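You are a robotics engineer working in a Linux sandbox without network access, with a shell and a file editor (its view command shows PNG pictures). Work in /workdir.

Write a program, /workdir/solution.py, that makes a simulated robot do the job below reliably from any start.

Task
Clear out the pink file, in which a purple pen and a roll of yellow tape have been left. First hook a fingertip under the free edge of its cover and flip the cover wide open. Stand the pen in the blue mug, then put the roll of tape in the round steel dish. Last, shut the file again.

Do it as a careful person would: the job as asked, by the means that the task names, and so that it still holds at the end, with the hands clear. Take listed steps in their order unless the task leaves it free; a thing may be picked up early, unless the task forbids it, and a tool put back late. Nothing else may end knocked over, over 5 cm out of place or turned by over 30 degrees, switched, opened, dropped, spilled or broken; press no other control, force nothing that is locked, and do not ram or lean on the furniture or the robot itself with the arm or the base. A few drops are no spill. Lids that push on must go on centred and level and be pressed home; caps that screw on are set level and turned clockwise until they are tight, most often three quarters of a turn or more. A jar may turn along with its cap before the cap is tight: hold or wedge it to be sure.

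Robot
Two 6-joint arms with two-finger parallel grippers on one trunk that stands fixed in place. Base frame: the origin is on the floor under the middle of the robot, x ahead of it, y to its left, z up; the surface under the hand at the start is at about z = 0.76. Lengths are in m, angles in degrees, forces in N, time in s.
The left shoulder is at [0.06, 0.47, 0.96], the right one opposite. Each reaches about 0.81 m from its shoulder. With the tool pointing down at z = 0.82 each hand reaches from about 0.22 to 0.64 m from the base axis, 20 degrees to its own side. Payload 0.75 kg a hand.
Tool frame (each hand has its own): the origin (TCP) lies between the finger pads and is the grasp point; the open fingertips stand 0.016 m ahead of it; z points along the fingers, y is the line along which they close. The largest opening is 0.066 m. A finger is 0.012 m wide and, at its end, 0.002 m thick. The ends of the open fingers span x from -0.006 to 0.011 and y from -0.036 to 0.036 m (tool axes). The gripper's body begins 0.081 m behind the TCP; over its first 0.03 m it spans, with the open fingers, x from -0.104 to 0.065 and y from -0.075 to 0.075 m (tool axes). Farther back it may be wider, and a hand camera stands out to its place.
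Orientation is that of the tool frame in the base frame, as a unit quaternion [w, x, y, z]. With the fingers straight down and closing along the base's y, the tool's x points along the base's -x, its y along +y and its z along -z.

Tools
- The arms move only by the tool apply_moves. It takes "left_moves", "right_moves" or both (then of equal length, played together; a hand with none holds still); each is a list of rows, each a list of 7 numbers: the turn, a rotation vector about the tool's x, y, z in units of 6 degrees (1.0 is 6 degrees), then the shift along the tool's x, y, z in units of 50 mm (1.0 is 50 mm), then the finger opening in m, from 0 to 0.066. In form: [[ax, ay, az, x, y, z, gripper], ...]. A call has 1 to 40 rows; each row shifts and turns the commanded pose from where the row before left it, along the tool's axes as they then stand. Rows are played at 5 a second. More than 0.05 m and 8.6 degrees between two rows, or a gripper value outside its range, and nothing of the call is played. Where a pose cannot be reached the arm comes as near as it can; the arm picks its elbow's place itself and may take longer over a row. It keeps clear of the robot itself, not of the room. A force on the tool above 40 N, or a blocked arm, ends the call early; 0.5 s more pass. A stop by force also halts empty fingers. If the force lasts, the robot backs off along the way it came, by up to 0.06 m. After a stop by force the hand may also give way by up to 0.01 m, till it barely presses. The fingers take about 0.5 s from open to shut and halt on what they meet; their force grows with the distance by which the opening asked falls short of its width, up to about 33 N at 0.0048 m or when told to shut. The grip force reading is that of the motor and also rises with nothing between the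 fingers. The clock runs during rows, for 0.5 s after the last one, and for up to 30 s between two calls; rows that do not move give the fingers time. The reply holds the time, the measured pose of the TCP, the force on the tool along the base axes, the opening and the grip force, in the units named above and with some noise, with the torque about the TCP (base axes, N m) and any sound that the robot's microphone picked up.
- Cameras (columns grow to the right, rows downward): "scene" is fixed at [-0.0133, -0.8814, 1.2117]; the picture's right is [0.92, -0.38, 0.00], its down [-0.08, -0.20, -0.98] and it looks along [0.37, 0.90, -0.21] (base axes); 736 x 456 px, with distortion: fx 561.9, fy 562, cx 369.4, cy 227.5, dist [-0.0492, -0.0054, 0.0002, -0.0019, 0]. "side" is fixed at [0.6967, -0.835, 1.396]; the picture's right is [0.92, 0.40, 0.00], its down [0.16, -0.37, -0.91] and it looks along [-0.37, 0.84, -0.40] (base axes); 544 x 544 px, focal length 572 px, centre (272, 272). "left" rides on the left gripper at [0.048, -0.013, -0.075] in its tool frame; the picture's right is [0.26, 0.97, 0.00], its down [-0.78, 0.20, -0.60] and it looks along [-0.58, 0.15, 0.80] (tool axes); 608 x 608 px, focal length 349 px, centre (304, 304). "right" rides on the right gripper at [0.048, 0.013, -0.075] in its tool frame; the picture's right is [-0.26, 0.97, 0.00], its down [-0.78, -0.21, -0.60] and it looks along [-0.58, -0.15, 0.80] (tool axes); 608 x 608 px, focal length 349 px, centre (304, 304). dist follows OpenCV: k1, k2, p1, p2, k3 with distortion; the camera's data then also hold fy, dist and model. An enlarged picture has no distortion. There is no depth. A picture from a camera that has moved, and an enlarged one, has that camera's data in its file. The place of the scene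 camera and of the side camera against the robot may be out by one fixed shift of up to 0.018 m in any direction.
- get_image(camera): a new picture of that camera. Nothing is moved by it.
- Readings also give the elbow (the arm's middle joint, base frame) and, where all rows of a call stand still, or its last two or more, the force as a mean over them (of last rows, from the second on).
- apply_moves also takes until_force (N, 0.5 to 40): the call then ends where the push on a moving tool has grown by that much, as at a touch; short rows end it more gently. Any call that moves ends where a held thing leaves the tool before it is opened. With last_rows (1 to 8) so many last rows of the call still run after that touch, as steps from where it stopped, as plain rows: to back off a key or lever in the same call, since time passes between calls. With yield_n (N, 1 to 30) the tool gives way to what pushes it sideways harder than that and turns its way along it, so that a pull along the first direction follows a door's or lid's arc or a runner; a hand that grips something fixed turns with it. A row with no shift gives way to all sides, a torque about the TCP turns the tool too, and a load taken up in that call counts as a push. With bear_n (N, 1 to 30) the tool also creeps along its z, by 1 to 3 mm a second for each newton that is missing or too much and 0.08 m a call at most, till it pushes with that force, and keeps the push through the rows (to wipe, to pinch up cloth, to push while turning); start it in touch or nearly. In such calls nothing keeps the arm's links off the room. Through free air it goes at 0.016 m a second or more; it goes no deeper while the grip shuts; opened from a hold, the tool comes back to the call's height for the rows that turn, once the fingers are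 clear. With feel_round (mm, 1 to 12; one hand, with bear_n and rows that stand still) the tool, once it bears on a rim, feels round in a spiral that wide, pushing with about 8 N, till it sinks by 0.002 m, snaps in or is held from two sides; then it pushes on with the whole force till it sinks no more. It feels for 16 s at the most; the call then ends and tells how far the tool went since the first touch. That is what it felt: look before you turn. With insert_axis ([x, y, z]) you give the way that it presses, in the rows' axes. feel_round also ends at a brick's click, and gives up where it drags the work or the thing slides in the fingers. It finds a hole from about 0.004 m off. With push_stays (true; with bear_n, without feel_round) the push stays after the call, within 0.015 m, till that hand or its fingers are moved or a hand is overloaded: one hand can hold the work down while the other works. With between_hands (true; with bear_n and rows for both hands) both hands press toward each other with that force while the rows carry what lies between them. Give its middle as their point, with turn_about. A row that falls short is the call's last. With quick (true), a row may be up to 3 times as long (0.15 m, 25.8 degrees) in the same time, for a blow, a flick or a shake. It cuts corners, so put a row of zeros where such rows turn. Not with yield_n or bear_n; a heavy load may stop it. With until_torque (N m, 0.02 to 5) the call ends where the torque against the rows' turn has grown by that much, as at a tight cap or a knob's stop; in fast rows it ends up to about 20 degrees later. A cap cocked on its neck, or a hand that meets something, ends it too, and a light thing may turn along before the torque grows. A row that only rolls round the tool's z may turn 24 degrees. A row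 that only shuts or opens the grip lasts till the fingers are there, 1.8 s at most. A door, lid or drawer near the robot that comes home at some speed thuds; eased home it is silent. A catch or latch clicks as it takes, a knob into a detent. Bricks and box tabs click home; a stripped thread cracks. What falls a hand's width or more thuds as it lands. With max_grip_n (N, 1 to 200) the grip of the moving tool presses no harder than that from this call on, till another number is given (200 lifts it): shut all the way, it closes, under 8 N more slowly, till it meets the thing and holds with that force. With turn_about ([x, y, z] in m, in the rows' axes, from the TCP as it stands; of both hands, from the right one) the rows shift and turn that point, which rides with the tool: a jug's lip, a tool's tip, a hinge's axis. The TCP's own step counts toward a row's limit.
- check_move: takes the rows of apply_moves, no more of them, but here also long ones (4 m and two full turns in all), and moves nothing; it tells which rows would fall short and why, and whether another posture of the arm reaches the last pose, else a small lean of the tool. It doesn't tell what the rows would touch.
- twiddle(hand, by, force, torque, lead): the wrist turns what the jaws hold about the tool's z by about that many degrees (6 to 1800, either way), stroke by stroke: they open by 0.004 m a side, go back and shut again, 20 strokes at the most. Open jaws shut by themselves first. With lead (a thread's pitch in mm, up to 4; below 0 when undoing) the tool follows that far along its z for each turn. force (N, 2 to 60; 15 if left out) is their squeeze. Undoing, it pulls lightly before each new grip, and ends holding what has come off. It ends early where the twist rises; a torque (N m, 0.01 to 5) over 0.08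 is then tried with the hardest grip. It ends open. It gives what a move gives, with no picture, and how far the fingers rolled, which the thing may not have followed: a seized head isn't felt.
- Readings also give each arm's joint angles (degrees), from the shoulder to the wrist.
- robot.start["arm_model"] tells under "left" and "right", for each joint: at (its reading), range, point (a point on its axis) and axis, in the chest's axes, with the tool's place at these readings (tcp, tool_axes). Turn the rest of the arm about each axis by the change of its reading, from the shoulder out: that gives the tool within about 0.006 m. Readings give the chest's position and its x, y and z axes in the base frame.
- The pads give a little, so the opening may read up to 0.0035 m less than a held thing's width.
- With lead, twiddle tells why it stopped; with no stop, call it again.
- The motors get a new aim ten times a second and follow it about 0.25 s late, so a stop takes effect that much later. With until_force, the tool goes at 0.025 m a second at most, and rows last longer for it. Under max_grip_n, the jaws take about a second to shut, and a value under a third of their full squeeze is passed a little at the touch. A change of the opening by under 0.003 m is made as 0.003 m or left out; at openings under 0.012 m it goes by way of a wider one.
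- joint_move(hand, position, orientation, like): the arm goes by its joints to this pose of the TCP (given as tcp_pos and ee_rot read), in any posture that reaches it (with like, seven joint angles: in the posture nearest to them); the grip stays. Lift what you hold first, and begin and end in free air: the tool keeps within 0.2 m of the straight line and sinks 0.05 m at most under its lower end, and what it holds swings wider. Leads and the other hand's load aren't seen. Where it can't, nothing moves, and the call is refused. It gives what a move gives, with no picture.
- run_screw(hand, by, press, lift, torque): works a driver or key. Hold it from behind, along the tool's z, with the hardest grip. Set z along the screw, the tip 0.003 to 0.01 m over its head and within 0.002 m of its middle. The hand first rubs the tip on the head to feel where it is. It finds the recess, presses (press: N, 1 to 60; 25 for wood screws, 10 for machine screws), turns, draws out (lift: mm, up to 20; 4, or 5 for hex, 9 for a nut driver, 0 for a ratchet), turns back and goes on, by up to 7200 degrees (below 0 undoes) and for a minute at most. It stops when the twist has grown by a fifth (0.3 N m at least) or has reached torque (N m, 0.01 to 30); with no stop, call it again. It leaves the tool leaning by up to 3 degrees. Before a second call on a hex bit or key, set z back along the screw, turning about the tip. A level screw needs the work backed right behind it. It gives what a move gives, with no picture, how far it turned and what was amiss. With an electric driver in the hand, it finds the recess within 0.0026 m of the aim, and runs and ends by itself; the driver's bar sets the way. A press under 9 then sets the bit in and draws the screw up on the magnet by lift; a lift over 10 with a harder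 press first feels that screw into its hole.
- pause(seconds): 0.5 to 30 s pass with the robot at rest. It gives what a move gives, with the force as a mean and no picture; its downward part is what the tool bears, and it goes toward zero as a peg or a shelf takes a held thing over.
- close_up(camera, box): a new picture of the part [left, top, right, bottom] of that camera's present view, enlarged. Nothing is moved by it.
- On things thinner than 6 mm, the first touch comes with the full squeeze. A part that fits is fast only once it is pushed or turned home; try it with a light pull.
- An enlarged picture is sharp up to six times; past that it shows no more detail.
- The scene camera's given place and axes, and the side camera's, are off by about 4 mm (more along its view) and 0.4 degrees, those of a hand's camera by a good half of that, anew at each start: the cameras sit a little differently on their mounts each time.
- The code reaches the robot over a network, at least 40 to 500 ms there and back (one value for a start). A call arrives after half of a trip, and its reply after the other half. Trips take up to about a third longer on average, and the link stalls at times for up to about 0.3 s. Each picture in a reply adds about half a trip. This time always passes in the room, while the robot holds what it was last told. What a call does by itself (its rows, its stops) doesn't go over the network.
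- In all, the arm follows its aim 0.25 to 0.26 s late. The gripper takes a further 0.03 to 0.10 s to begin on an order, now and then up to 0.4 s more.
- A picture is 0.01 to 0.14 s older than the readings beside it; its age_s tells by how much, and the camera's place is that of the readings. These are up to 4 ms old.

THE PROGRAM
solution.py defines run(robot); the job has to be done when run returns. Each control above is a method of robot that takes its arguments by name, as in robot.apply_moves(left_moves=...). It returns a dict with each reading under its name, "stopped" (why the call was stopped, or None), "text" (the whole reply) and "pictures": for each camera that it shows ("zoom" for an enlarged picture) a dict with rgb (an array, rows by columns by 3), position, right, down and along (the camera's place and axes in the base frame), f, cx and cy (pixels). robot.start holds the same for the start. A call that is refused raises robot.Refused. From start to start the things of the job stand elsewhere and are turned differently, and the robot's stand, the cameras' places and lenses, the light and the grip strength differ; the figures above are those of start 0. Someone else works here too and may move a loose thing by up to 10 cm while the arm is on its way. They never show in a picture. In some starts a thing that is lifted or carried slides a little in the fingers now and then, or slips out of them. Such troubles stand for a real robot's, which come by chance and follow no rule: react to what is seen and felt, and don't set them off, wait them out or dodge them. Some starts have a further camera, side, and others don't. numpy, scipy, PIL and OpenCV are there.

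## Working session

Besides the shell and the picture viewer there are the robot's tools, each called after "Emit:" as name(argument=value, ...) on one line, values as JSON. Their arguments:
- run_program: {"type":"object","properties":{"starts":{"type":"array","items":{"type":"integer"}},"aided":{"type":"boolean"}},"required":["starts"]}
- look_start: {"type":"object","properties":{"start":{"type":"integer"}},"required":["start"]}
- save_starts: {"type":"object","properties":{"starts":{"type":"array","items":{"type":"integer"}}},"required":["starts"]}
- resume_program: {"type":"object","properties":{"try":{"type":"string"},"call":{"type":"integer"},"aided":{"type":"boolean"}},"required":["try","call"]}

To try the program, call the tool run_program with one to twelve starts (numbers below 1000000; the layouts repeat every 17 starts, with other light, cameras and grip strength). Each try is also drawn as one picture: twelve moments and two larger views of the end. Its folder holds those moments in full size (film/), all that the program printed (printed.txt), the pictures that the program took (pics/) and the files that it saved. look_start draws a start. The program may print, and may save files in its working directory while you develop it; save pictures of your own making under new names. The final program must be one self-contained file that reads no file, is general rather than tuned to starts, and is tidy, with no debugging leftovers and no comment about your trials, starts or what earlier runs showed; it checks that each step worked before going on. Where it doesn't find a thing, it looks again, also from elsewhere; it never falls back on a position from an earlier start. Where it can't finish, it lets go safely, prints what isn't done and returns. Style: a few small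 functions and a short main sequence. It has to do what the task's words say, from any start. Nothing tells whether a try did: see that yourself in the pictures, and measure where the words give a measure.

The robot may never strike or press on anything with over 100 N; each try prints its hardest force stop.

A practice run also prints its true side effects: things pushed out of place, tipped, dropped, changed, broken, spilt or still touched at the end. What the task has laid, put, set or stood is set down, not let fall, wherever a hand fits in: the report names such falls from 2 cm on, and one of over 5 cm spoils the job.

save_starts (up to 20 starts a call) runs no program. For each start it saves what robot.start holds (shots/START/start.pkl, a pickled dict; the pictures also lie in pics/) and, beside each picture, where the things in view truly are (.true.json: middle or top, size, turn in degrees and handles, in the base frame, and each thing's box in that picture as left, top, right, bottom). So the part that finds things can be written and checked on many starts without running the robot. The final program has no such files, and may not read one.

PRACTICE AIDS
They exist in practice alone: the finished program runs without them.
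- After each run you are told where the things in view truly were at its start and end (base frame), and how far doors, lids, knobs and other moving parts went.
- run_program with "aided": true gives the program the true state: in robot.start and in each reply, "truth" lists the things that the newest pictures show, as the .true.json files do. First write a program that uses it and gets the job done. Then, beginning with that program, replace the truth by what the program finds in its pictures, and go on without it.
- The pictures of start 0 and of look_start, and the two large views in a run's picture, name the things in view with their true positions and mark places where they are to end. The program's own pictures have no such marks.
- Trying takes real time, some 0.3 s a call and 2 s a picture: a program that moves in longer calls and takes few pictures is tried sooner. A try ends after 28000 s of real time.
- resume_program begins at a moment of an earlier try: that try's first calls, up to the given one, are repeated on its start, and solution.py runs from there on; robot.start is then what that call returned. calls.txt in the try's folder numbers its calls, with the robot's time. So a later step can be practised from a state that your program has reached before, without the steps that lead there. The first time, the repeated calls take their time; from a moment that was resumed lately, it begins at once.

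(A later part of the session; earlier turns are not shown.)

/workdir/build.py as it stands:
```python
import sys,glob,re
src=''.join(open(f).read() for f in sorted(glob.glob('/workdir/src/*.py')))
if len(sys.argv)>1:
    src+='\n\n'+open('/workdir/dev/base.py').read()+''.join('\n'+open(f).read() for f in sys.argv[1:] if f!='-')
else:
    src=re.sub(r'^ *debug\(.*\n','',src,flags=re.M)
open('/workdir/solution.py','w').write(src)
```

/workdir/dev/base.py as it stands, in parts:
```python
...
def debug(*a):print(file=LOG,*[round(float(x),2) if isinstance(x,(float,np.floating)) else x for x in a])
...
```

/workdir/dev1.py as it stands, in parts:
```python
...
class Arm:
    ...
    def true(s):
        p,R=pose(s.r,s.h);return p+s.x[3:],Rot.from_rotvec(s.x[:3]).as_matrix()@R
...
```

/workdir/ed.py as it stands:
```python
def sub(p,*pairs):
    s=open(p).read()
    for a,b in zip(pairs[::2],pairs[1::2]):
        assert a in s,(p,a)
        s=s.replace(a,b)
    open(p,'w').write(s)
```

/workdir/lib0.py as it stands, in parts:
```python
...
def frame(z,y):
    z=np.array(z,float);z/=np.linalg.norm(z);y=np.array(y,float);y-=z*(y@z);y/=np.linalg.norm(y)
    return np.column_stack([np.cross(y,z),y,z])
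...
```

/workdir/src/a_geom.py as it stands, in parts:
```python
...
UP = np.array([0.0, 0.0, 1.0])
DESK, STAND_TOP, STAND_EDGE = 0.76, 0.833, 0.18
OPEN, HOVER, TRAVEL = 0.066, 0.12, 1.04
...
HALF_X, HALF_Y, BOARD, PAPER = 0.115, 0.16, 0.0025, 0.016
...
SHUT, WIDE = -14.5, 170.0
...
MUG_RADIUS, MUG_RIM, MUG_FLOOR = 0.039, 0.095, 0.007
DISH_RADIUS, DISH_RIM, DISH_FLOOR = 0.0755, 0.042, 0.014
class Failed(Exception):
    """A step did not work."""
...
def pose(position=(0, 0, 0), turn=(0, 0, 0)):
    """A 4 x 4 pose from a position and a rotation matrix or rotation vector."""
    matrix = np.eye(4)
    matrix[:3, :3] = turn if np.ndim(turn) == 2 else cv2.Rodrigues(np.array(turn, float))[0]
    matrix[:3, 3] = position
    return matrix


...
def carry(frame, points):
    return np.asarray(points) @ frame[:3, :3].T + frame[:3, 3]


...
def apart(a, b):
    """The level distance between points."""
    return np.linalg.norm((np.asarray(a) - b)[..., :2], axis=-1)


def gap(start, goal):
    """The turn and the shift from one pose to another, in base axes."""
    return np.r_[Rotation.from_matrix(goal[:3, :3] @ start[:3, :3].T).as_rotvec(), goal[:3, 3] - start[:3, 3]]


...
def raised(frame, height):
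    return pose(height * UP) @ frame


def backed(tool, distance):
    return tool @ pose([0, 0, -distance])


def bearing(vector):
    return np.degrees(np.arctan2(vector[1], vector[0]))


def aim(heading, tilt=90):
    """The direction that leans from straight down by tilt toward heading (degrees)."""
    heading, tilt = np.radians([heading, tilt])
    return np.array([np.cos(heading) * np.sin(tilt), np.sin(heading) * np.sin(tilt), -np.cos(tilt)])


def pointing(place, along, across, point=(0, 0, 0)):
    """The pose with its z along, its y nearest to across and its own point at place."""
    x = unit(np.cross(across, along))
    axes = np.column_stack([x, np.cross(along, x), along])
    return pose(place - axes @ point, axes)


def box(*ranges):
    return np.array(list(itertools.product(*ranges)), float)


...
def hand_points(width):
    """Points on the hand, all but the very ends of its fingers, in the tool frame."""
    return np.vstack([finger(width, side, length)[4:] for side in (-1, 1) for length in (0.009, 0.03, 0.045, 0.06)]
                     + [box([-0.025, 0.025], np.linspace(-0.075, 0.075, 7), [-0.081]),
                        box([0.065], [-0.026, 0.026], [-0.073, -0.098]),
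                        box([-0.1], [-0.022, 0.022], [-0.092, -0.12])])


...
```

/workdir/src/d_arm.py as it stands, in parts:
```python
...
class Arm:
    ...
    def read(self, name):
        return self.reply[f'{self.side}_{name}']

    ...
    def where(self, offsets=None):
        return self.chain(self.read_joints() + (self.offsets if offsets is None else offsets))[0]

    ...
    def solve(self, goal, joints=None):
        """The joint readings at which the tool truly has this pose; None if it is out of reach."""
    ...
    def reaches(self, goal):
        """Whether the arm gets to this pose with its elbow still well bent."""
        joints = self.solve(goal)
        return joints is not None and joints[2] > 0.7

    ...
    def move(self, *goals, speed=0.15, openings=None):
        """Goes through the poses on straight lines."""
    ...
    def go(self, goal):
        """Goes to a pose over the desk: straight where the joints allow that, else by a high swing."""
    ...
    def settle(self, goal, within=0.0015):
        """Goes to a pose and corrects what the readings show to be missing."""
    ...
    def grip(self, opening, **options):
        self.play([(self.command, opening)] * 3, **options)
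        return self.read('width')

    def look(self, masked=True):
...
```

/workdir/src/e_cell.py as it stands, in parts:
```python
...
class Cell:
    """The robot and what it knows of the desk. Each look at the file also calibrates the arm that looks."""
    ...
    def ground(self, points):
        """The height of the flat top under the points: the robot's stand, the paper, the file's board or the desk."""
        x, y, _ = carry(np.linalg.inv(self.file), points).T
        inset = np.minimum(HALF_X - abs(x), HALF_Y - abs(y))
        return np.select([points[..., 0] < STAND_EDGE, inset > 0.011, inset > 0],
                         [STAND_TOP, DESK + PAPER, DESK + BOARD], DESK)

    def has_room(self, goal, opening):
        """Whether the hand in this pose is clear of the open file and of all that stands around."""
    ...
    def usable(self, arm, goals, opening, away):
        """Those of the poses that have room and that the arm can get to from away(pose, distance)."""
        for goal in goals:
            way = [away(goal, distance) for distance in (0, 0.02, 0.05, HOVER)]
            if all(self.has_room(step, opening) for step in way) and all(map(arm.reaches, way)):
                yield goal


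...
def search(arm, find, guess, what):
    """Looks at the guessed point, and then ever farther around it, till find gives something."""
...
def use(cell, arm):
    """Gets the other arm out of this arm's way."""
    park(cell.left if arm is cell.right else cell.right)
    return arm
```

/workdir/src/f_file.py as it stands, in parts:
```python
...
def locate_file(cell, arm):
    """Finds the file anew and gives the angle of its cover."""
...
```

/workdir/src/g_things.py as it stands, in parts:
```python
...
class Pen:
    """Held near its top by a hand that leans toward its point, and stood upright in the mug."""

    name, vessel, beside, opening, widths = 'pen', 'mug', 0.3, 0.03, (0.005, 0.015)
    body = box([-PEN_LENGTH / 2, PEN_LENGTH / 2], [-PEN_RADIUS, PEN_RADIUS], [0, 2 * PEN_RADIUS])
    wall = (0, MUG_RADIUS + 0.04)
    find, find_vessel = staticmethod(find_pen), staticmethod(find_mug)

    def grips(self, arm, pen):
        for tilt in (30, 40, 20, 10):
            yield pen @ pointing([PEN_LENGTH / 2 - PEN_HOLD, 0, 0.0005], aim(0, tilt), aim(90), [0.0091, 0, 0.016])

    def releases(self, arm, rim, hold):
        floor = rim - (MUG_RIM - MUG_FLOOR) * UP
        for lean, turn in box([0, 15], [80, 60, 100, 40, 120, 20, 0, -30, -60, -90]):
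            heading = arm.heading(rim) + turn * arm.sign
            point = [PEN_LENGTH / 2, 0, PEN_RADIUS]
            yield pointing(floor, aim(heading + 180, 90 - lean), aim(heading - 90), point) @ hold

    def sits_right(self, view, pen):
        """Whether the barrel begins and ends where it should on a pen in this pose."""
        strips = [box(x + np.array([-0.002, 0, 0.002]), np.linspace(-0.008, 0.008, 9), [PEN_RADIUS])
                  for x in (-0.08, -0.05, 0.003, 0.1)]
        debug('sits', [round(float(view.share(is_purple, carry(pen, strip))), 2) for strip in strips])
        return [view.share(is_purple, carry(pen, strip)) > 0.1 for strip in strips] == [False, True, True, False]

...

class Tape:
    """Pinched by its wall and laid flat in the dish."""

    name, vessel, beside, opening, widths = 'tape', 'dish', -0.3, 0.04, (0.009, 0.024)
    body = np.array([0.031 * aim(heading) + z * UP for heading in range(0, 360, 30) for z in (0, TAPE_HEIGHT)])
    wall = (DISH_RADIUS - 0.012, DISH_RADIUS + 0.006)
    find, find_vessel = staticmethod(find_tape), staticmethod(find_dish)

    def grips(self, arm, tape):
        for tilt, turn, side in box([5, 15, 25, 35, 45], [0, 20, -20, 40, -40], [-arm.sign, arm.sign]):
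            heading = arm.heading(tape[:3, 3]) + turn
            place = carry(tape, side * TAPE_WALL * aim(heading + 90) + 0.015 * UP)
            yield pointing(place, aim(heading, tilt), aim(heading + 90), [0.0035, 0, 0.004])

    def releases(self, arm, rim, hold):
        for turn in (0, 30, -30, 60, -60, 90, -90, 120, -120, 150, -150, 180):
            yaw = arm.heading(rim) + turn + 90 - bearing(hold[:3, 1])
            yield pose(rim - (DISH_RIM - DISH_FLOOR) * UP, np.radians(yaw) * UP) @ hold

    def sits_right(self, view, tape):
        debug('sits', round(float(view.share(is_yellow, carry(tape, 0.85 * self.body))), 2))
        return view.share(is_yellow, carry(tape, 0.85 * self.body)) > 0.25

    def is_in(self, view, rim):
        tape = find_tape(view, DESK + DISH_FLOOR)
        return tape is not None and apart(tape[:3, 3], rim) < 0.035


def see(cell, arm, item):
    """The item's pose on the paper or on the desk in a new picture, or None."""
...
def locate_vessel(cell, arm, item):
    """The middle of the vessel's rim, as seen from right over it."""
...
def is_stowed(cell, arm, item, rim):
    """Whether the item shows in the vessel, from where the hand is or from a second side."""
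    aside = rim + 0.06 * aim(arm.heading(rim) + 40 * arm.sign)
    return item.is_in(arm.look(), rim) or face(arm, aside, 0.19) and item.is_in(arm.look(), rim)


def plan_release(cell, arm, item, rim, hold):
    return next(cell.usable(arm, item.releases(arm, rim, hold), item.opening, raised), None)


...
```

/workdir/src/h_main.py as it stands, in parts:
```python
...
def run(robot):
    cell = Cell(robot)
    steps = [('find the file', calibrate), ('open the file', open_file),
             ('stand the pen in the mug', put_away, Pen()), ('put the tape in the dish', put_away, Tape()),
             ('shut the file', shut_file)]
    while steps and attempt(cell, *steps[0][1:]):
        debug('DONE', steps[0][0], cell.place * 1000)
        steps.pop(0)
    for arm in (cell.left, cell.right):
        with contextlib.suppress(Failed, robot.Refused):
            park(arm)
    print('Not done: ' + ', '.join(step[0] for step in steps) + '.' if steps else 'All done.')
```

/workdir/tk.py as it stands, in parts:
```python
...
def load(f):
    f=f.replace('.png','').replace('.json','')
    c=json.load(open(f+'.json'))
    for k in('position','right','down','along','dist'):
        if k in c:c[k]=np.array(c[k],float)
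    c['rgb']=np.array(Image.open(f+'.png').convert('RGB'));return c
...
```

```bash
cd /workdir && cat > t26.py <<'EOF'
from dbg import *
st=pickle.load(open('shots/0/start.pkl','rb'))
class Rb:
    start=st
c=Cell(Rb());c.place=np.array([0.375,0.148,0.]);c.angle=WIDE
rim=np.array([.318,.382,.855]);p=Pen();c.obstacles['mug']=(rim,*p.wall)
pen=pose([.3266,.203,.776],np.radians(-95)*UP)
for arm in(c.left,c.right):
  for g in p.grips(arm,pen):
    way=[backed(g,d) for d in(0,.02,.05,HOVER)]
    print(arm.side,round(np.degrees(np.arccos(-g[2,2]))),[c.has_room(w,.03) for w in way],[arm.reaches(w) for w in way],plan_release(c,arm,p,rim,np.linalg.inv(pen)@g) is not None)
    pts=carry(g,hand_points(.03));print(pts[-4:].round(3).tolist(), apart(pts[-4:],rim))
EOF
python3 t26.py
```

```text
left 30 [np.False_, np.False_, np.True_, np.True_] [np.True_, np.True_, np.True_, np.True_] True
[[0.304, 0.2, 0.925], [0.306, 0.214, 0.949], [0.348, 0.197, 0.925], [0.349, 0.211, 0.949]] [0.1821 0.1681 0.1878 0.1743]
left 40 [np.False_, np.False_, np.False_, np.True_] [np.True_, np.True_, np.True_, np.True_] True
[[0.307, 0.227, 0.929], [0.308, 0.245, 0.951], [0.35, 0.223, 0.929], [0.352, 0.241, 0.951]] [0.1557 0.1377 0.1624 0.1453]
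left 20 [np.False_, np.True_, np.True_, np.True_] [np.True_, np.True_, np.True_, np.True_] True
[[0.302, 0.175, 0.915], [0.303, 0.185, 0.942], [0.346, 0.172, 0.915], [0.347, 0.181, 0.942]] [0.2072 0.1976 0.2122 0.2029]
left 10 [np.False_, np.True_, np.True_, np.True_] [np.True_, np.True_, np.True_, np.True_] False
[[0.3, 0.152, 0.902], [0.301, 0.157, 0.929], [0.344, 0.149, 0.902], [0.344, 0.153, 0.929]] [0.2303 0.2254 0.2348 0.2301]
right 30 [np.False_, np.False_, np.True_, np.True_] [False, False, False, False] False
[[0.304, 0.2, 0.925], [0.306, 0.214, 0.949], [0.348, 0.197, 0.925], [0.349, 0.211, 0.949]] [0.1821 0.1681 0.1878 0.1743]
right 40 [np.False_, np.False_, np.False_, np.True_] [False, False, False, False] False
[[0.307, 0.227, 0.929], [0.308, 0.245, 0.951], [0.35, 0.223, 0.929], [0.352, 0.241, 0.951]] [0.1557 0.1377 0.1624 0.1453]
right 20 [np.False_, np.True_, np.True_, np.True_] [False, False, False, False] False
[[0.302, 0.175, 0.915], [0.303, 0.185, 0.942], [0.346, 0.172, 0.915], [0.347, 0.181, 0.942]] [0.2072 0.1976 0.2122 0.2029]
right 10 [np.False_, np.True_, np.True_, np.True_] [False, False, False, False] False
[[0.3, 0.152, 0.902], [0.301, 0.157, 0.929], [0.344, 0.149, 0.902], [0.344, 0.153, 0.929]] [0.2303 0.2254 0.2348 0.2301]
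```

```bash
cd /workdir && nproc && cp -r src src_bak3 && python3 - <<'EOF'
from ed import sub
p='src/g_things.py'
sub(p,'''class Tape:
''','''class CrampedPen(Pen):
    """Held wherever there is room for the hand, and laid down again with its point away from the arm."""

    def grips(self, arm, pen):
        for tilt, place, heading in box([0, -15, 15, -30, 30], [0, 0.03, -0.03], [0, 180]):
            tip = [0.0091 if tilt > 0 else -0.0013, 0, 0.016]
            yield pen @ pointing([place, 0, 0.0005], aim(heading, tilt), aim(heading + 90), tip)

    def releases(self, arm, floor, hold):
        for turn in (30, 0, 60, -30):
            yield pose(floor, np.radians(arm.heading(floor) - turn * arm.sign) * UP) @ hold


class Tape:
''')
sub(p,'''    name, vessel, beside, opening, widths = 'pen', 'mug', 0.3, 0.03, (0.005, 0.015)
''','''    name, opening, widths = 'pen', 0.03, (0.005, 0.015)
    vessel, beside, depth, wall = 'mug', 0.3, MUG_RIM - MUG_FLOOR, (0, MUG_RADIUS + 0.04)
''','''    wall = (0, MUG_RADIUS + 0.04)
''','','''    def releases(self, arm, rim, hold):
        floor = rim - (MUG_RIM - MUG_FLOOR) * UP
''','''    def releases(self, arm, floor, hold):
''','heading = arm.heading(rim) + turn * arm.sign','heading = arm.heading(floor) + turn * arm.sign',
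'''    name, vessel, beside, opening, widths = 'tape', 'dish', -0.3, 0.04, (0.009, 0.024)
''','''    name, opening, widths = 'tape', 0.04, (0.009, 0.024)
    vessel, beside, depth, wall = 'dish', -0.3, DISH_RIM - DISH_FLOOR, (DISH_RADIUS - 0.012, DISH_RADIUS + 0.006)
''','''    wall = (DISH_RADIUS - 0.012, DISH_RADIUS + 0.006)
''','','''    def releases(self, arm, rim, hold):
        for turn in (0, 30''','''    def releases(self, arm, floor, hold):
        for turn in (0, 30''','yaw = arm.heading(rim) + turn + 90','yaw = arm.heading(floor) + turn + 90',
'pose(rim - (DISH_RIM - DISH_FLOOR) * UP, np.radians(yaw) * UP)','pose(floor, np.radians(yaw) * UP)')
s=open(p).read()
i=s.index('def plan_release')
s=s[:i]+'''def plan_release(cell, arm, item, floor, hold):
    return next(cell.usable(arm, item.releases(arm, floor, hold), item.opening, raised), None)


def plan_grip(cell, arm, item, found, floor):
    """A grip on the item with which it can also be set down on that floor, or None."""
    grips = cell.usable(arm, item.grips(arm, found), item.opening, backed)
    return next((grip for grip in grips
                 if plan_release(cell, arm, item, floor, np.linalg.inv(found) @ grip) is not None), None)


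def check_held(arm, item):
    debug('held', arm.read('width') * 1000, arm.read('finger_force'))
    if not item.widths[0] < arm.read('width') < item.widths[1]:
        raise Failed(f'the {item.name} is not in the hand')


def check_place(arm, item, place):
    if not item.sits_right(arm.look(masked=False), place):
        raise Failed(f'the {item.name} has shifted')


def pick(cell, arm, item, found, floor):
    """Takes the item, looking again on the way down, and gives the tool's pose in the item's frame."""
    for distance in (HOVER, 0.06, 0.03):
        goal = plan_grip(cell, arm, item, found, floor)
        if goal is None:
            raise Failed(f'the {arm.side} hand finds no way to take the {item.name}')
        debug('grip', goal[:3, 3] * 1000, bearing(goal[:3, 2]), np.degrees(np.arccos(-goal[2, 2])), np.degrees(arm.solve(goal)))
        if distance > 0.03:
            arm.go(backed(goal, distance))
            before, found = found, see(cell, arm, item)
            if found is None or apart(found[:3, 3], before[:3, 3]) > 0.015:
                raise Failed(f'the {item.name} is not where it was')
    arm.grip(item.opening)
    arm.settle(backed(goal, 0.03))
    check_place(arm, item, found)
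    arm.settle(goal)
    arm.grip(0, max_grip_n=20)
    check_held(arm, item)
    hold = np.linalg.inv(found) @ arm.where()
    arm.load, arm.taken_at = carry(np.linalg.inv(hold), item.body), goal
    arm.move(raised(goal, 0.01), raised(backed(goal, HOVER), 0.01), speed=0.1)
    check_held(arm, item)
    return hold


def take(cell, arms, item, floor):
    """Picks the item up with the first arm that can bring it to that floor. Gives arm and hold, or None."""
    for arm in arms:
        with contextlib.suppress(NotSeen):
            found = search(use(cell, arm), lambda: see(cell, arm, item), carry(cell.file, [0.03, 0, PAPER]), item.name)
            if plan_grip(cell, arm, item, found, floor) is not None:
                return arm, pick(cell, arm, item, found, floor)
    return None


def set_down(arm, goal, opening):
    """Comes down to the pose from over it, lets go and rises again."""
    arm.move(raised(goal, 0.02), speed=0.1)
    arm.move(goal, speed=0.03)
    debug('down', gap(goal, arm.where())[3:] * 1000)
    arm.grip(opening)
    arm.load = None
    arm.move(raised(goal, HOVER), speed=0.1)
    arm.grip(OPEN)


def put(cell, arm, item, hold, floor):
    goal = plan_release(cell, arm, item, floor, hold)
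    if goal is None:
        raise Failed(f'the {arm.side} hand finds no way to set the {item.name} down')
    arm.go(raised(goal, HOVER))
    check_held(arm, item)
    check_place(arm, item, arm.where() @ np.linalg.inv(hold))
    set_down(arm, goal, item.opening)


def lay_free(cell, arms, item):
    """Moves the item to the middle of the paper, where there is room for any grip, if a hand can get at it."""
    middle = carry(cell.file, [-0.01, 0.01, PAPER + 0.002])
    taken = take(cell, arms, item, middle)
    if taken:
        put(cell, taken[0], item, taken[1], middle)
    return taken is not None


def put_away(cell, item, cramped):
    """Puts the item in its vessel with the arm on that side, or with the other one if only that can."""
    arms = (cell.left, cell.right) if item.beside > 0 else (cell.right, cell.left)
    locate_file(cell, use(cell, arms[0]))
    rim = locate_vessel(cell, arms[0], item)
    if is_stowed(cell, arms[0], item, rim):
        return
    floor = rim - item.depth * UP
    taken = take(cell, arms, item, floor) or lay_free(cell, arms, cramped) and take(cell, arms, item, floor)
    if not taken:
        raise Failed(f'the {item.name} is not seen where a hand can take it')
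    arm, hold = taken
    put(cell, arm, item, hold, locate_vessel(cell, arm, item) - item.depth * UP)
    if not is_stowed(cell, arm, item, locate_vessel(cell, arm, item)):
        raise Failed(f'the {item.name} is not in the {item.vessel}')
'''
open(p,'w').write(s)
sub('src/h_main.py','''             ('stand the pen in the mug', put_away, Pen()), ('put the tape in the dish', put_away, Tape()),
             ('shut the file', shut_file)]''','''             ('stand the pen in the mug', put_away, Pen(), CrampedPen()),
             ('put the tape in the dish', put_away, Tape(), Tape()), ('shut the file', shut_file)]''')
EOF
grep -h -o 'file cover middle \[[^]]*\].*mug blue top \[[^]]*\].*parts dish top \[[^]]*\]' -r runs/*/ 2>/dev/null | head -2; ls shots | tr '\n' ' '; cat shots/0/pics/*scene.true.json 2>/dev/null | head -c 600; ls shots/0 shots/0/*
```

```text
2
0 1 10 11 12 13 14 15 16 2 3 4 5 6 7 8 9 {"time_s": 0.0, "things": [{"name": "file cover", "centre": [0.371, 0.15, 0.807], "handles": [[0.257, 0.15, 0.778]], "moves": "turns", "axis": [0.0, 1.0, 0.0], "pivot": [0.484, 0.15, 0.836], "now": -14.5, "shut_open": [-15.0, 170.0], "box": [278, 261, 434, 354]}, {"name": "mug blue", "top": [0.394, 0.441, 0.767], "size": [0.051, 0.051], "yaw": -90.0}, {"name": "insulating tape", "centre": [0.435, 0.055, 0.785], "size": [0.062, 0.062, 0.019], "yaw": -90.0, "tilt": 0, "foot_top_z": [0.776, 0.795], "box": [380, 316, 411, 333]}, {"name": "parts dish", "top": [0.372, -0.147, 0.774], "size": [0.094,shots/0/start.pkl

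shots/0:
pics
start.pkl

shots/0/pics:
000_left.json
000_left.png
000_left.true.json
000_right.json
000_right.png
000_right.true.json
000_scene.json
000_scene.png
000_scene.true.json
000_side.json
000_side.png
000_side.true.json
```

```bash
cd /workdir && cat > t27.py <<'EOF'
from dbg import *
import dbg,collections
vars(dbg)['debug']=lambda *a:None
rng=np.random.default_rng(int(sys.argv[2]))
mode=sys.argv[1]
res=collections.Counter()
for s in range(17):
    st=pickle.load(open(f'shots/{s}/start.pkl','rb'))
    T={}
    for f in glob.glob(f'shots/{s}/pics/*.true.json'):
        for t in json.load(open(f))['things']:T[t['name']]=t
    class Rb:start=st
    c=Cell(Rb());fc=T['file cover']['centre'];c.place=np.array([fc[0],fc[1],0.]);c.angle=WIDE
    mug=np.array([*T['mug blue']['top'][:2],.855]);dish=np.array([*T['parts dish']['top'][:2],.802])
    c.obstacles['mug']=(mug,*Pen.wall)
    if 'tape' in mode:c.obstacles['dish']=(dish,*Tape.wall)
    item,cr,rim,arms=(Pen(),CrampedPen(),mug,(c.left,c.right)) if 'pen' in mode else (Tape(),Tape(),dish,(c.right,c.left))
    home=np.array([.02,.02]) if 'pen' in mode else np.array([.065,-.095])
    n=0
    while n<int(sys.argv[3]):
        if 'drop' in mode:
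            a=carry(c.file,[*home,0])[:2];p=a+(rim[:2]-a)*rng.uniform(0,.9)+rng.normal(0,.03,2);yaw=rng.uniform(-180,180)
        else:
            p=carry(c.file,[*home,0])[:2]+rng.uniform(.05,.1)*aim(rng.uniform(0,360))[:2];yaw=-90+rng.uniform(-10,10)
        g=float(c.ground(np.array([*p,0])));P=pose([*p,g],np.radians(yaw)*UP)
        body=carry(P,box(np.linspace(-.071,.071,9),[0],[0]) if 'pen' in mode else item.body)
        L=carry(np.linalg.inv(c.file),body)
        if ((L[:,0]>.1)&(abs(L[:,1])<.165)).any() or ((L[:,0]>.062)&(abs(abs(L[:,1])-.04)<.006)).any() or (apart(body,mug)<.046).any() or (apart(body,dish)<.07).any() or (body[:,0]<.185).any():continue
        if (c.ground(body)>g+.004).any():continue
        if 'drop' not in mode and g<DESK+.01:continue
        n+=1
        floor=rim-item.depth*UP;mid=carry(c.file,[-.01,.01,PAPER+.002])
        k=next((f'direct{i}' for i,a in enumerate(arms) if plan_grip(c,a,item,P,floor) is not None),None)
        if k is None:
            for i,a in enumerate(arms):
                gr=plan_grip(c,a,cr,P,mid)
                if gr is not None:
                    hold=np.linalg.inv(P)@gr;Q=plan_release(c,a,cr,mid,hold)@np.linalg.inv(hold);Q[2,3]=DESK+PAPER
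                    k=f'free{i}'+('' if any(plan_grip(c,b,item,Q,floor) is not None for b in arms) else ' stuck');break
        res[k]+=1
        if k is None or 'stuck' in k:print(s,k,carry(np.linalg.inv(c.file),P[:3,3]).round(3),round(yaw),'file',c.place[:2],'rim',rim[:2],flush=True)
print(mode,res)
EOF
(timeout 560 python3 t27.py pen 1 8 > v/c1.txt; ) & timeout 560 python3 t27.py pendrop 1 5 > v/c2.txt; wait; cat v/c1.txt v/c2.txt
```

```text
2 None [0.077 0.1   0.016] -90 file [ 0.371 -0.15 ] rim [0.314 0.154]
5 None [0.086 0.085 0.016] -85 file [ 0.371 -0.15 ] rim [0.344 0.097]
0 None [0.014 0.242 0.   ] 173 file [0.371 0.15 ] rim [0.394 0.441]
0 None [-0.034  0.249  0.   ] -80 file [0.371 0.15 ] rim [0.394 0.441]
3 None [0.067 0.23  0.   ] -45 file [ 0.371 -0.15 ] rim [0.422 0.175]
5 None [-0.013  0.177  0.   ] 180 file [ 0.371 -0.15 ] rim [0.344 0.097]
6 None [0.1   0.243 0.   ] 37 file [0.371 0.15 ] rim [0.438 0.469]
8 None [-0.063  0.384  0.   ] -139 file [0.371 0.15 ] rim [0.38  0.495]Traceback (most recent call last):
  File "/workdir/t27.py", line 14, in <module>
    mug=np.array([*T['mug blue']['top'][:2],.855]);dish=np.array([*T['parts dish']['top'][:2],.802])
                   ~^^^^^^^^^^^^
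KeyError: 'mug blue'
Traceback (most recent call last):
  File "/workdir/t27.py", line 14, in <module>
    mug=np.array([*T['mug blue']['top'][:2],.855]);dish=np.array([*T['parts dish']['top'][:2],.802])
                   ~^^^^^^^^^^^^
KeyError: 'mug blue'
```

```bash
cd /workdir && sed -i "s/    class Rb:start=st/    if 'mug blue' not in T or 'parts dish' not in T:continue\n    class Rb:start=st/" t27.py && (timeout 560 python3 t27.py pen 2 12 > v/c1.txt; ) & cd /workdir; sleep 1; timeout 560 python3 t27.py pendrop 2 6 > v/c2.txt; wait; cat v/c1.txt v/c2.txt
```

```text
1 None [ 0.084 -0.051  0.016] -84 file [0.371 0.15 ] rim [0.313 0.448]
2 None [0.087 0.081 0.016] -81 file [ 0.371 -0.15 ] rim [0.314 0.154]
8 None [0.071 0.068 0.016] -91 file [0.371 0.15 ] rim [0.38  0.495]
12 None [ 0.079 -0.051  0.016] -82 file [0.371 0.15 ] rim [0.319 0.403]
15 None [0.085 0.082 0.016] -91 file [0.371 0.15 ] rim [0.311 0.387]
pen Counter({'direct0': 152, 'free0': 26, None: 5, 'free1': 5, 'direct1': 4})
2 None [0.023 0.186 0.   ] -16 file [ 0.371 -0.15 ] rim [0.314 0.154]
3 None [-0.004  0.264  0.   ] 160 file [ 0.371 -0.15 ] rim [0.422 0.175]
4 None [0.084 0.228 0.   ] 170 file [0.371 0.15 ] rim [0.425 0.447]
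5 None [0.048 0.239 0.   ] 36 file [ 0.371 -0.15 ] rim [0.344 0.097]
5 None [-0.063  0.162  0.   ] -162 file [ 0.371 -0.15 ] rim [0.344 0.097]
8 None [0.018 0.242 0.   ] -175 file [0.371 0.15 ] rim [0.38  0.495]
10 None [0.072 0.208 0.   ] 179 file [0.371 0.15 ] rim [0.418 0.441]
12 None [-0.026  0.201  0.   ] -10 file [0.371 0.15 ] rim [0.319 0.403]
13 None [0.04  0.216 0.   ] 56 file [0.371 0.15 ] rim [0.362 0.424]
14 None [0.077 0.287 0.   ] 170 file [0.371 0.15 ] rim [0.453 0.505]
pendrop Counter({'direct0': 41, 'free0': 33, None: 10, 'direct1': 8, 'free1': 4})
```

```bash
cd /workdir && (timeout 560 python3 t27.py tape 2 10 > v/c3.txt; ) & cd /workdir; timeout 560 python3 t27.py tapedrop 2 8 > v/c4.txt; wait; cat v/c3.txt v/c4.txt
```

```text
tape Counter({'direct0': 157, 'direct1': 2, 'free0': 1})
tapedrop Counter({'direct0': 128})
```

```bash
cd /workdir && sed 's/^mode=sys.argv\[1\]/mode=sys.argv[1];Pen.wall=(0,float(sys.argv[4]))/' t27.py > t28.py && python3 - <<'EOF'
from ed import sub
sub('src/g_things.py',"box([0, -15, 15, -30, 30], [0, 0.03, -0.03], [0, 180])","box([0, -15, 15, -30, 30, -45], [0, 0.025, -0.025, 0.045, -0.045], [0, 180])")
EOF
(timeout 560 python3 t28.py pendrop 2 6 0.047 > v/c1.txt; ) & cd /workdir; sleep 1; timeout 560 python3 t28.py pendrop 2 6 0.079 > v/c2.txt; wait; cat v/c1.txt v/c2.txt
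```

```text
3 None [-0.004  0.264  0.   ] 160 file [ 0.371 -0.15 ] rim [0.422 0.175]
5 None [0.048 0.239 0.   ] 36 file [ 0.371 -0.15 ] rim [0.344 0.097]
pendrop Counter({'direct0': 57, 'free0': 25, 'direct1': 8, 'free1': 4, None: 2})
2 None [0.023 0.186 0.   ] -16 file [ 0.371 -0.15 ] rim [0.314 0.154]
3 None [-0.004  0.264  0.   ] 160 file [ 0.371 -0.15 ] rim [0.422 0.175]
4 None [0.084 0.228 0.   ] 170 file [0.371 0.15 ] rim [0.425 0.447]
5 None [0.048 0.239 0.   ] 36 file [ 0.371 -0.15 ] rim [0.344 0.097]
5 None [-0.063  0.162  0.   ] -162 file [ 0.371 -0.15 ] rim [0.344 0.097]
10 None [0.072 0.208 0.   ] 179 file [0.371 0.15 ] rim [0.418 0.441]
12 None [-0.026  0.201  0.   ] -10 file [0.371 0.15 ] rim [0.319 0.403]
13 None [0.04  0.216 0.   ] 56 file [0.371 0.15 ] rim [0.362 0.424]
14 None [0.077 0.287 0.   ] 170 file [0.371 0.15 ] rim [0.453 0.505]
pendrop Counter({'direct0': 41, 'free0': 34, None: 9, 'direct1': 8, 'free1': 4})
```

```bash
cd /workdir && python3 build.py - && python3 -m pyflakes solution.py 2>/dev/null | head; python3 -c "import ast;ast.parse(open('solution.py').read())"
```

```text
(no output)
```

Emit:
run_program(starts=[49,52,53,56,57,58,60,61], aided=true)

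```text
start 49: the program ran to its end; ended at 227 s after 144 calls; force stops 0; side effects: none; picture: runs/017_start49/film.png
truly, at the start (base frame, m): file cover middle [0.371, 0.15, 0.807], turned to -14.5 degrees (shut -15.0, open 170.0); mug blue top [0.311, 0.387, 0.767], turned 120.0 degrees; insulating tape middle [0.435, 0.055, 0.785], turned -90.0 degrees; parts dish top [0.421, -0.177, 0.774], turned -56.0 degrees; mug middle [0.302, 0.403, 0.807], turned 120.0 degrees; spiral notebook middle [0.31, -0.41, 0.765], turned 6.0 degrees; lever arch file middle [0.37, 0.15, 0.797], turned -180.0 degrees
truly, at the end (base frame, m): file cover middle [0.372, 0.154, 0.807], turned to -14.5 degrees (shut -15.0, open 170.0); pen middle [0.316, 0.376, 0.826], turned 59.0 degrees; mug blue top [0.311, 0.387, 0.767], turned 120.0 degrees; insulating tape middle [0.427, -0.173, 0.783], turned -103.0 degrees; parts dish top [0.421, -0.177, 0.774], turned -56.0 degrees; mug middle [0.302, 0.403, 0.807], turned 120.0 degrees; spiral notebook middle [0.31, -0.41, 0.765], turned 6.0 degrees
truly, parts that move: file cover turns from -15 (shut) to 170 (open) degrees: -14.5 at the start, -14.5 to 170 on the way, -14.5 at the end; left monitor power button slides from 0 (shut) to 2 (open) mm: -0 at the start, -0 to -0 on the way, -0 at the end
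Trouble: the tape has shifted.
All done.

start 52: the program ran to its end; ended at 202 s after 121 calls; force stops 0; side effects: none; picture: runs/017_start52/film.png
truly, at the start (base frame, m): file cover middle [0.371, 0.15, 0.807], turned to -14.5 degrees (shut -15.0, open 170.0); mug blue top [0.313, 0.448, 0.767], turned 101.0 degrees; insulating tape middle [0.435, 0.055, 0.785], turned -90.0 degrees; parts dish top [0.263, -0.145, 0.774], turned 22.0 degrees; mug middle [0.31, 0.466, 0.807], turned 101.0 degrees; spiral notebook middle [0.31, -0.41, 0.765], turned 6.0 degrees; monitor middle [0.785, 0.264, 1.014], turned -91.0 degrees
truly, at the end (base frame, m): file cover middle [0.372, 0.154, 0.807], turned to -14.5 degrees (shut -15.0, open 170.0); pen middle [0.306, 0.455, 0.825], turned -72.0 degrees; mug blue top [0.313, 0.448, 0.767], turned 101.0 degrees; insulating tape middle [0.264, -0.145, 0.783], turned -57.0 degrees; parts dish top [0.263, -0.145, 0.774], turned 22.0 degrees; mug middle [0.31, 0.466, 0.807], turned 101.0 degrees; spiral notebook middle [0.31, -0.41, 0.765], turned 6.0 degrees
truly, parts that move: file cover turns from -15 (shut) to 170 (open) degrees: -14.5 at the start, -14.5 to 170 on the way, -14.5 at the end; left monitor power button slides from 0 (shut) to 2 (open) mm: -0 at the start, -0 to -0 on the way, -0 at the end
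All done.

start 53: the program ran to its end; ended at 211 s after 128 calls; force stops 0; side effects: none; picture: runs/017_start53/film.png
truly, at the start (base frame, m): file cover middle [0.371, -0.15, 0.807], turned to -14.5 degrees (shut -15.0, open 170.0); pen middle [0.39, -0.13, 0.781], turned -90.0 degrees; mug blue top [0.314, 0.154, 0.767], turned -30.0 degrees; insulating tape middle [0.435, -0.245, 0.785], turned -90.0 degrees; parts dish top [0.375, -0.419, 0.774], turned -6.0 degrees; steel parts dish middle [0.375, -0.419, 0.781], turned -6.0 degrees; lever arch file middle [0.37, -0.15, 0.797], turned -180.0 degrees; standby battery middle [0.53, 0.39, 0.788], turned -87.0 degrees
truly, at the end (base frame, m): file cover middle [0.371, -0.146, 0.807], turned to -14.5 degrees (shut -15.0, open 170.0); pen middle [0.315, 0.142, 0.825], turned 48.0 degrees; mug blue top [0.314, 0.154, 0.767], turned -30.0 degrees; insulating tape middle [0.378, -0.418, 0.783], turned -108.0 degrees; parts dish top [0.375, -0.419, 0.774], turned -6.0 degrees; steel parts dish middle [0.375, -0.419, 0.781], turned -6.0 degrees; spiral notebook middle [0.31, -0.71, 0.765], turned 6.0 degrees; standby battery middle [0.53, 0.39, 0.788], turned -87.0 degrees
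truly, parts that move: file cover turns from -15 (shut) to 170 (open) degrees: -14.5 at the start, -14.5 to 170 on the way, -14.5 at the end; left monitor power button slides from 0 (shut) to 2 (open) mm: -0 at the start, -0 to -0 on the way, -0 at the end
All done.

start 56: the program ran to its end; ended at 198 s after 125 calls; force stops 0; side effects: purple pen is still touched; picture: runs/017_start56/film.png
truly, at the start (base frame, m): file cover middle [0.371, -0.15, 0.807], turned to -14.5 degrees (shut -15.0, open 170.0); mug blue top [0.344, 0.097, 0.767], turned 162.0 degrees; insulating tape middle [0.435, -0.245, 0.785], turned -90.0 degrees; parts dish top [0.432, -0.48, 0.774], turned -78.0 degrees
truly, at the end (base frame, m): file cover middle [0.599, -0.149, 0.856], turned to 170.0 degrees (shut -15.0, open 170.0); pen middle [0.327, 0.057, 1.023], turned 63.0 degrees; mug blue top [0.344, 0.097, 0.767], turned 162.0 degrees; insulating tape middle [0.434, -0.241, 0.785], turned -91.0 degrees; parts dish top [0.432, -0.48, 0.774], turned -78.0 degrees; mug middle [0.327, 0.102, 0.807], turned 162.0 degrees; lever arch file middle [0.37, -0.144, 0.797], turned 179.0 degrees; monitor middle [0.785, -0.036, 1.014], turned -91.0 degrees; standby battery middle [0.53, 0.39, 0.788], turned -87.0 degrees
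truly, parts that move: file cover turns from -15 (shut) to 170 (open) degrees: -14.5 at the start, -14.5 to 170 on the way, 170 at the end; left monitor power button slides from 0 (shut) to 2 (open) mm: -0 at the start, -0 to -0 on the way, -0 at the end
Trouble: the pen has shifted.
Trouble: it found no way there; nothing moved.
Trouble: the right arm cannot follow its path.
Trouble: the right arm cannot follow its path.
Trouble: the right arm cannot follow its path.
Not done: stand the pen in the mug, put the tape in the dish, shut the file.

start 57: the program ran to its end; ended at 196 s after 125 calls; force stops 0; side effects: none; picture: runs/017_start57/film.png
truly, at the start (base frame, m): file cover middle [0.371, 0.15, 0.807], turned to -14.5 degrees (shut -15.0, open 170.0); mug blue top [0.438, 0.469, 0.767], turned -83.0 degrees; insulating tape middle [0.435, 0.055, 0.785], turned -90.0 degrees; parts dish top [0.412, -0.125, 0.774], turned 0.0 degrees; spiral notebook middle [0.31, -0.41, 0.765], turned 6.0 degrees; lever arch file middle [0.37, 0.15, 0.797], turned -180.0 degrees; mug middle [0.44, 0.451, 0.807], turned -83.0 degrees
truly, at the end (base frame, m): file cover middle [0.374, 0.151, 0.807], turned to -14.5 degrees (shut -15.0, open 170.0); pen middle [0.434, 0.475, 0.826], turned -75.0 degrees; mug blue top [0.438, 0.469, 0.767], turned -83.0 degrees; insulating tape middle [0.41, -0.125, 0.783], turned -93.0 degrees; parts dish top [0.412, -0.125, 0.774], turned 0.0 degrees; mug middle [0.44, 0.451, 0.807], turned -83.0 degrees; spiral notebook middle [0.31, -0.41, 0.765], turned 6.0 degrees
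truly, parts that move: file cover turns from -15 (shut) to 170 (open) degrees: -14.5 at the start, -14.5 to 170 on the way, -14.5 at the end; left monitor power button slides from 0 (shut) to 2 (open) mm: -0 at the start, -0 to -0 on the way, -0 at the end; annunciator reset button slides from 0 (shut) to 4 (open) mm: -0 at the start, -0 to -0 on the way, -0 at the end
All done.

start 58: the program ran to its end; ended at 217 s after 122 calls; force stops 0; side effects: none; picture: runs/017_start58/film.png
truly, at the start (base frame, m): file cover middle [0.371, 0.2, 0.807], turned to -14.5 degrees (shut -15.0, open 170.0); mug blue top [0.345, 0.544, 0.767], turned -159.0 degrees; insulating tape middle [0.435, 0.105, 0.785], turned -90.0 degrees; parts dish top [0.355, -0.119, 0.774], turned -1.0 degrees; spiral notebook middle [0.31, -0.36, 0.765], turned 6.0 degrees; lever arch file middle [0.37, 0.2, 0.797], turned -180.0 degrees
truly, at the end (base frame, m): file cover middle [0.371, 0.202, 0.807], turned to -14.5 degrees (shut -15.0, open 170.0); pen middle [0.327, 0.56, 0.834], turned -43.0 degrees; mug blue top [0.345, 0.544, 0.767], turned -159.0 degrees; insulating tape middle [0.36, -0.115, 0.783], turned -51.0 degrees; parts dish top [0.355, -0.119, 0.774], turned -1.0 degrees; mug middle [0.328, 0.538, 0.807], turned -159.0 degrees; spiral notebook middle [0.31, -0.36, 0.765], turned 6.0 degrees
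truly, parts that move: file cover turns from -15 (shut) to 170 (open) degrees: -14.5 at the start, -14.5 to 170 on the way, -14.5 at the end; left monitor power button slides from 0 (shut) to 2 (open) mm: -0 at the start, -0 to -0 on the way, -0 at the end
All done.

start 60: the program ran to its end; ended at 221 s after 122 calls; force stops 0; side effects: none; picture: runs/017_start60/film.png
truly, at the start (base frame, m): file cover middle [0.371, 0.1, 0.807], turned to -14.5 degrees (shut -15.0, open 170.0); mug blue top [0.462, 0.375, 0.767], turned -89.0 degrees; insulating tape middle [0.435, 0.005, 0.785], turned -90.0 degrees; parts dish top [0.336, -0.188, 0.774], turned -33.0 degrees; spiral notebook middle [0.31, -0.46, 0.765], turned 6.0 degrees; lever arch file middle [0.37, 0.1, 0.797], turned -180.0 degrees; mug middle [0.462, 0.357, 0.807], turned -89.0 degrees
truly, at the end (base frame, m): file cover middle [0.374, 0.107, 0.807], turned to -14.5 degrees (shut -15.0, open 170.0); pen middle [0.481, 0.384, 0.834], turned -147.0 degrees; mug blue top [0.462, 0.375, 0.767], turned -89.0 degrees; insulating tape middle [0.336, -0.183, 0.783], turned -92.0 degrees; parts dish top [0.336, -0.188, 0.774], turned -33.0 degrees; spiral notebook middle [0.31, -0.46, 0.765], turned 6.0 degrees; mug middle [0.462, 0.357, 0.807], turned -89.0 degrees
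truly, parts that move: file cover turns from -15 (shut) to 170 (open) degrees: -14.5 at the start, -14.5 to 170 on the way, -14.5 at the end; left monitor power button slides from 0 (shut) to 2 (open) mm: -0 at the start, -0 to -0 on the way, -0 at the end
All done.

start 61: the program ran to its end; ended at 228 s after 142 calls; force stops 0; side effects: none; picture: runs/017_start61/film.png
truly, at the start (base frame, m): file cover middle [0.371, 0.15, 0.807], turned to -14.5 degrees (shut -15.0, open 170.0); mug blue top [0.418, 0.441, 0.767], turned -2.0 degrees; insulating tape middle [0.435, 0.055, 0.785], turned -90.0 degrees; parts dish top [0.338, -0.176, 0.774], turned -56.0 degrees; spiral notebook middle [0.31, -0.41, 0.765], turned 6.0 degrees; mug middle [0.436, 0.44, 0.807], turned -2.0 degrees; lever arch file middle [0.37, 0.15, 0.797], turned -180.0 degrees
truly, at the end (base frame, m): file cover middle [0.373, 0.155, 0.807], turned to -14.5 degrees (shut -15.0, open 170.0); pen middle [0.421, 0.463, 0.833], turned -100.0 degrees; mug blue top [0.418, 0.441, 0.767], turned -2.0 degrees; insulating tape middle [0.337, -0.174, 0.783], turned -98.0 degrees; parts dish top [0.338, -0.176, 0.774], turned -56.0 degrees; mug middle [0.436, 0.44, 0.807], turned -2.0 degrees; spiral notebook middle [0.31, -0.41, 0.765], turned 6.0 degrees
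truly, parts that move: file cover turns from -15 (shut) to 170 (open) degrees: -14.5 at the start, -14.5 to 170 on the way, -14.5 at the end; left monitor power button slides from 0 (shut) to 2 (open) mm: -0 at the start, -0 to -0 on the way, -0 at the end
Trouble: the pen has shifted.
All done.
```

```bash
cd /workdir && grep -h sits runs/017_start*/log.txt | tr '\n' ';' ; echo; grep -v -E '^v[0-9]|ring' runs/017_start56/log.txt | cut -c1-170 | tail -n 95; tail -n 30 runs/017_start56/calls.txt | cut -c1-260
```

```text
sits [0.0, 0.48, 0.44, 0.0];sits [0.0, 0.56, 0.56, 0.0];sits 0.0;sits 0.75;sits 0.71;sits [0.0, 0.44, 0.56, 0.0];sits [0.0, 0.56, 0.56, 0.0];sits 0.75;sits 0.71;sits [0.0, 0.44, 0.44, 0.0];sits [0.0, 0.52, 0.67, 0.0];sits 0.71;sits 0.67;sits [0.0, 0.0, 0.0, 0.0];sits [0.0, 0.44, 0.56, 0.0];sits [0.0, 0.33, 0.41, 0.0];sits [0.0, 0.33, 0.56, 0.0];sits [0.0, 0.44, 0.52, 0.0];sits [0.0, 0.67, 0.67, 0.0];sits 0.75;sits 0.67;sits [0.0, 0.44, 0.44, 0.0];sits [0.0, 0.44, 0.56, 0.0];sits 0.71;sits 0.67;sits [0.0, 0.56, 0.44, 0.0];sits [0.0, 0.56, 0.63, 0.0];sits 0.71;sits 0.71;sits [0.0, 0.0, 0.0, 0.0];sits [0.0, 0.44, 0.56, 0.0];sits [0.0, 0.56, 0.63, 0.0];sits 0.75;sits 0.71;
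fit left [ 0.2 -0.1  0. ] [-0.7 -0.9  0.2] 0.98 0.76
look 21 left t=91.1 at [ 288.9  174.3 1021.5]
fit left [-0.1 -0.2  0. ] [-1.  -0.5  0.2] 0.92 0.91
vessel [347.  96. 855.]
look 22 left t=91.1 at [ 289.1  174.1 1021.8]
purple 0.0
look 23 left t=92.9 at [ 337.7  158.  1019.9]
purple 0.0
look 24 left t=95.6 at [333.5 -22.4 910.1]
fit left [ 0.  0. -0.] [ 1.4  0.3 -0.2] 0.98 0.66
pen 10.17 86.13 659
see pen [337.4 -78.  776. ] -91.57
look 25 right t=102.6 at [ 326.2 -218.5  939.1]
fit right [-0.   0.1 -0.1] [ 1.5  6.5 -0.2] 0.98 4.29
look 26 right t=104.1 at [ 381.4 -212.5  939.3]
fit right [-0.   0.  -0.1] [ 0.2 -0.7  0.8] 0.98 1.23
pen 9.61 84.14 605
see pen [334.6 -75.  776. ] -91.3
look 27 left t=111.5 at [333.9 -25.4 909. ]
fit left [0.1 0.1 0.2] [-1.  -1.  -0.6] 0.98 0.68
pen 10.31 86.1 660
see pen [335.4 -80.  776. ] -91.4
look 28 right t=124.2 at [ 324.4 -219.   938.8]
fit right [ 0.  -0.1  0.1] [-0.4  1.5  0. ] 0.99 0.93
look 29 right t=125.6 at [ 381.3 -211.   937.8]
fit right [-0.  -0.  -0.2] [-0.1 -0.5  0.8] 1.0 1.09
pen 9.95 84.22 602
see pen [334.9 -75.1 776. ] -92.49
grip [334.9 -73.8 792.5] 0.0 0.0 [ 54.5  37.8  85.9   3.1  54.1 151.5]
look 30 right t=132.1 at [334.9 -74.9 911.4]
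fit right [ 0.  -0.   0.1] [ 0.8 -0.   0. ] 0.97 0.49
pen 9.94 85.19 665
see pen [334.5 -79.5 776. ] -91.64
grip [334.6 -78.2 792.5] 0.0 0.0 [ 54.3  37.2  87.1   3.1  53.6 150.5]
look 31 right t=133.5 at [333.2 -76.3 851.7]
fit right [ 0. -0.  0.] [ 1.  -0.1 -0.2] 0.98 0.62
pen 9.93 86.09 667
see pen [333.9 -79.  776. ] -91.97
grip [333.9 -77.7 792.5] 0.0 0.0 [ 54.5  37.2  87.2   3.1  53.6 150.9]
settle [ 0.2 -1.4  0.5] [ 0.1  0.4 -0.7 -0.   0.6 -0. ]
look 32 right t=136.3 at [333.7 -76.4 822. ]
sits [0.0, 0.44, 0.56, 0.0]
settle [ 1.4 -0.2 -0.3] [ 0.1  0.  -0.1  0.1  0.3 -0.2]
held 9.0 18.6
   truth pen [336. -74. 914.] -91.0 35 tcp right [334.6 -77.1 925.6] t 141.5
held 9.0 19.1
   truth pen [ 358. -136.  902.] 79.0 36 tcp right [ 354.6 -139.3  916.2] t 148.1
held 9.0 18.8
look 33 right t=148.1 at [ 354.6 -139.3  916.2]
sits [0.0, 0.33, 0.41, 0.0]
   truth pen [ 358. -137.  801.] 79.0 35 tcp right [ 354.  -140.7  813.6] t 149.8
   truth pen [ 359. -136.  782.] 79.0 36 tcp right [ 355.2 -139.4  794.9] t 151.2
down [-1.2 -0.5  1. ]
look 34 left t=163.5 at [333.7 -23.  909.8]
fit left [-0.  -0.1  0. ] [-0.9 -0.9  0.9] 0.99 0.33
pen 11.18 49.81 434
pen 12.37 54.72 511
look 35 left t=165.6 at [386.  -32.  911.3]
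fit left [0.  0.  0.1] [-0.  -0.1  0.3] 0.99 0.27
pen 10.11 81.79 624
see pen [ 354.6 -141.1  776. ] 77.74
look 36 right t=173.1 at [ 323.7 -219.2  937.2]
fit right [-0.   0.1 -0.1] [-1.8  1.6 -0.5] 0.99 1.26
pen 10.2 86.54 733
see pen [ 355.8 -137.3  776. ] 77.83
grip [ 348.2 -172.6  794.9] 77.83 30.0 [ 36.1  21.1 125.   65.4  19.6 -93.8]
look 37 right t=176.2 at [ 334.6 -232.3  897.8]
fit right [ 0.  -0.1 -0.2] [-0.1  0.6  0.2] 0.98 0.68
pen 9.78 90.87 684
see pen [ 356.2 -135.5  776. ] 77.91
grip [ 348.6 -170.9  794.9] 77.91 30.0 [ 36.3  21.2 124.7  65.   19.7 -93.2]
look 38 right t=177.7 at [ 342.3 -201.3  844.7]
fit right [-0.1 -0.  -0.2] [-0.2 -0.2 -0.8] 0.98 1.19
pen 9.94 92.81 724
see pen [ 356.4 -134.6  776. ] 78.11
grip [ 348.9 -169.9  794.9] 78.11 30.0 [ 36.4  21.3 124.5  64.8  19.9 -92.9]
settle [-0.8  1.4  1.8] [-0.3  0.3 -0.   0.2  0.  -0.5]
settle [-0.8 -0.3 -1. ] [ 0.1 -0.1 -0.2 -1.1 -0.1  1.3]
look 39 right t=182.1 at [ 346.7 -184.3  821.9]
sits [0.0, 0.33, 0.56, 0.0]
settle [ 0.5  1.5 -0.8] [-0.2 -0.3  0.2 -0.2  0.2 -0.2]
settle [-0.2 -1.7  0.3] [ 0.1  0.2 -0.3  0.3  0.1 -0.5]
settle [ 0.1  0.3 -0.3] [-0.  -0.1 -0.1 -0.8  0.1  0.4]
held 9.0 18.7
   truth pen [ 345. -195.  896.] 78.0 37 tcp right [ 334.5 -229.4  909.8] t 188.8
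held 9.0 18.2
   truth pen [ 330.   57. 1007.] 63.0 37 tcp right [ 312.7   29.7 1026.1] t 191.6
look 40 right t=191.6 at [ 312.7   29.7 1026.1]
fit right [-0.2 -0.1  0.2] [ 1.1 -0.9  0.2] 0.99 1.79
vessel [342.  92. 855.]
   truth pen [ 328.   57. 1021.] 63.0 37 tcp right [ 311.4   27.7 1039.9] t 193.2
TROUBLE it found no way there; nothing moved
TROUBLE the right arm cannot follow its path
TROUBLE the right arm cannot follow its path
TROUBLE the right arm cannot follow its path
95 154.4 s apply_moves
96 155.9 s apply_moves
97 159.1 s apply_moves
98 163.5 s apply_moves
99 163.6 s get_image
100 165.6 s apply_moves
101 165.7 s get_image
102 170.5 s apply_moves
103 173.1 s apply_moves
104 173.2 s get_image
105 176.2 s apply_moves
106 176.3 s get_image
107 177.7 s apply_moves
108 177.8 s get_image
109 180.3 s apply_moves
110 181.3 s apply_moves
111 182.1 s apply_moves
112 182.2 s get_image
113 183.2 s apply_moves
114 184.0 s apply_moves
115 184.8 s apply_moves
116 186.8 s apply_moves
117 188.8 s apply_moves
118 191.6 s apply_moves
119 191.7 s get_image
120 193.2 s apply_moves
121 194.5 s apply_moves
122 195.8 s apply_moves
123 197.0 s apply_moves
124 198.3 s apply_moves
```

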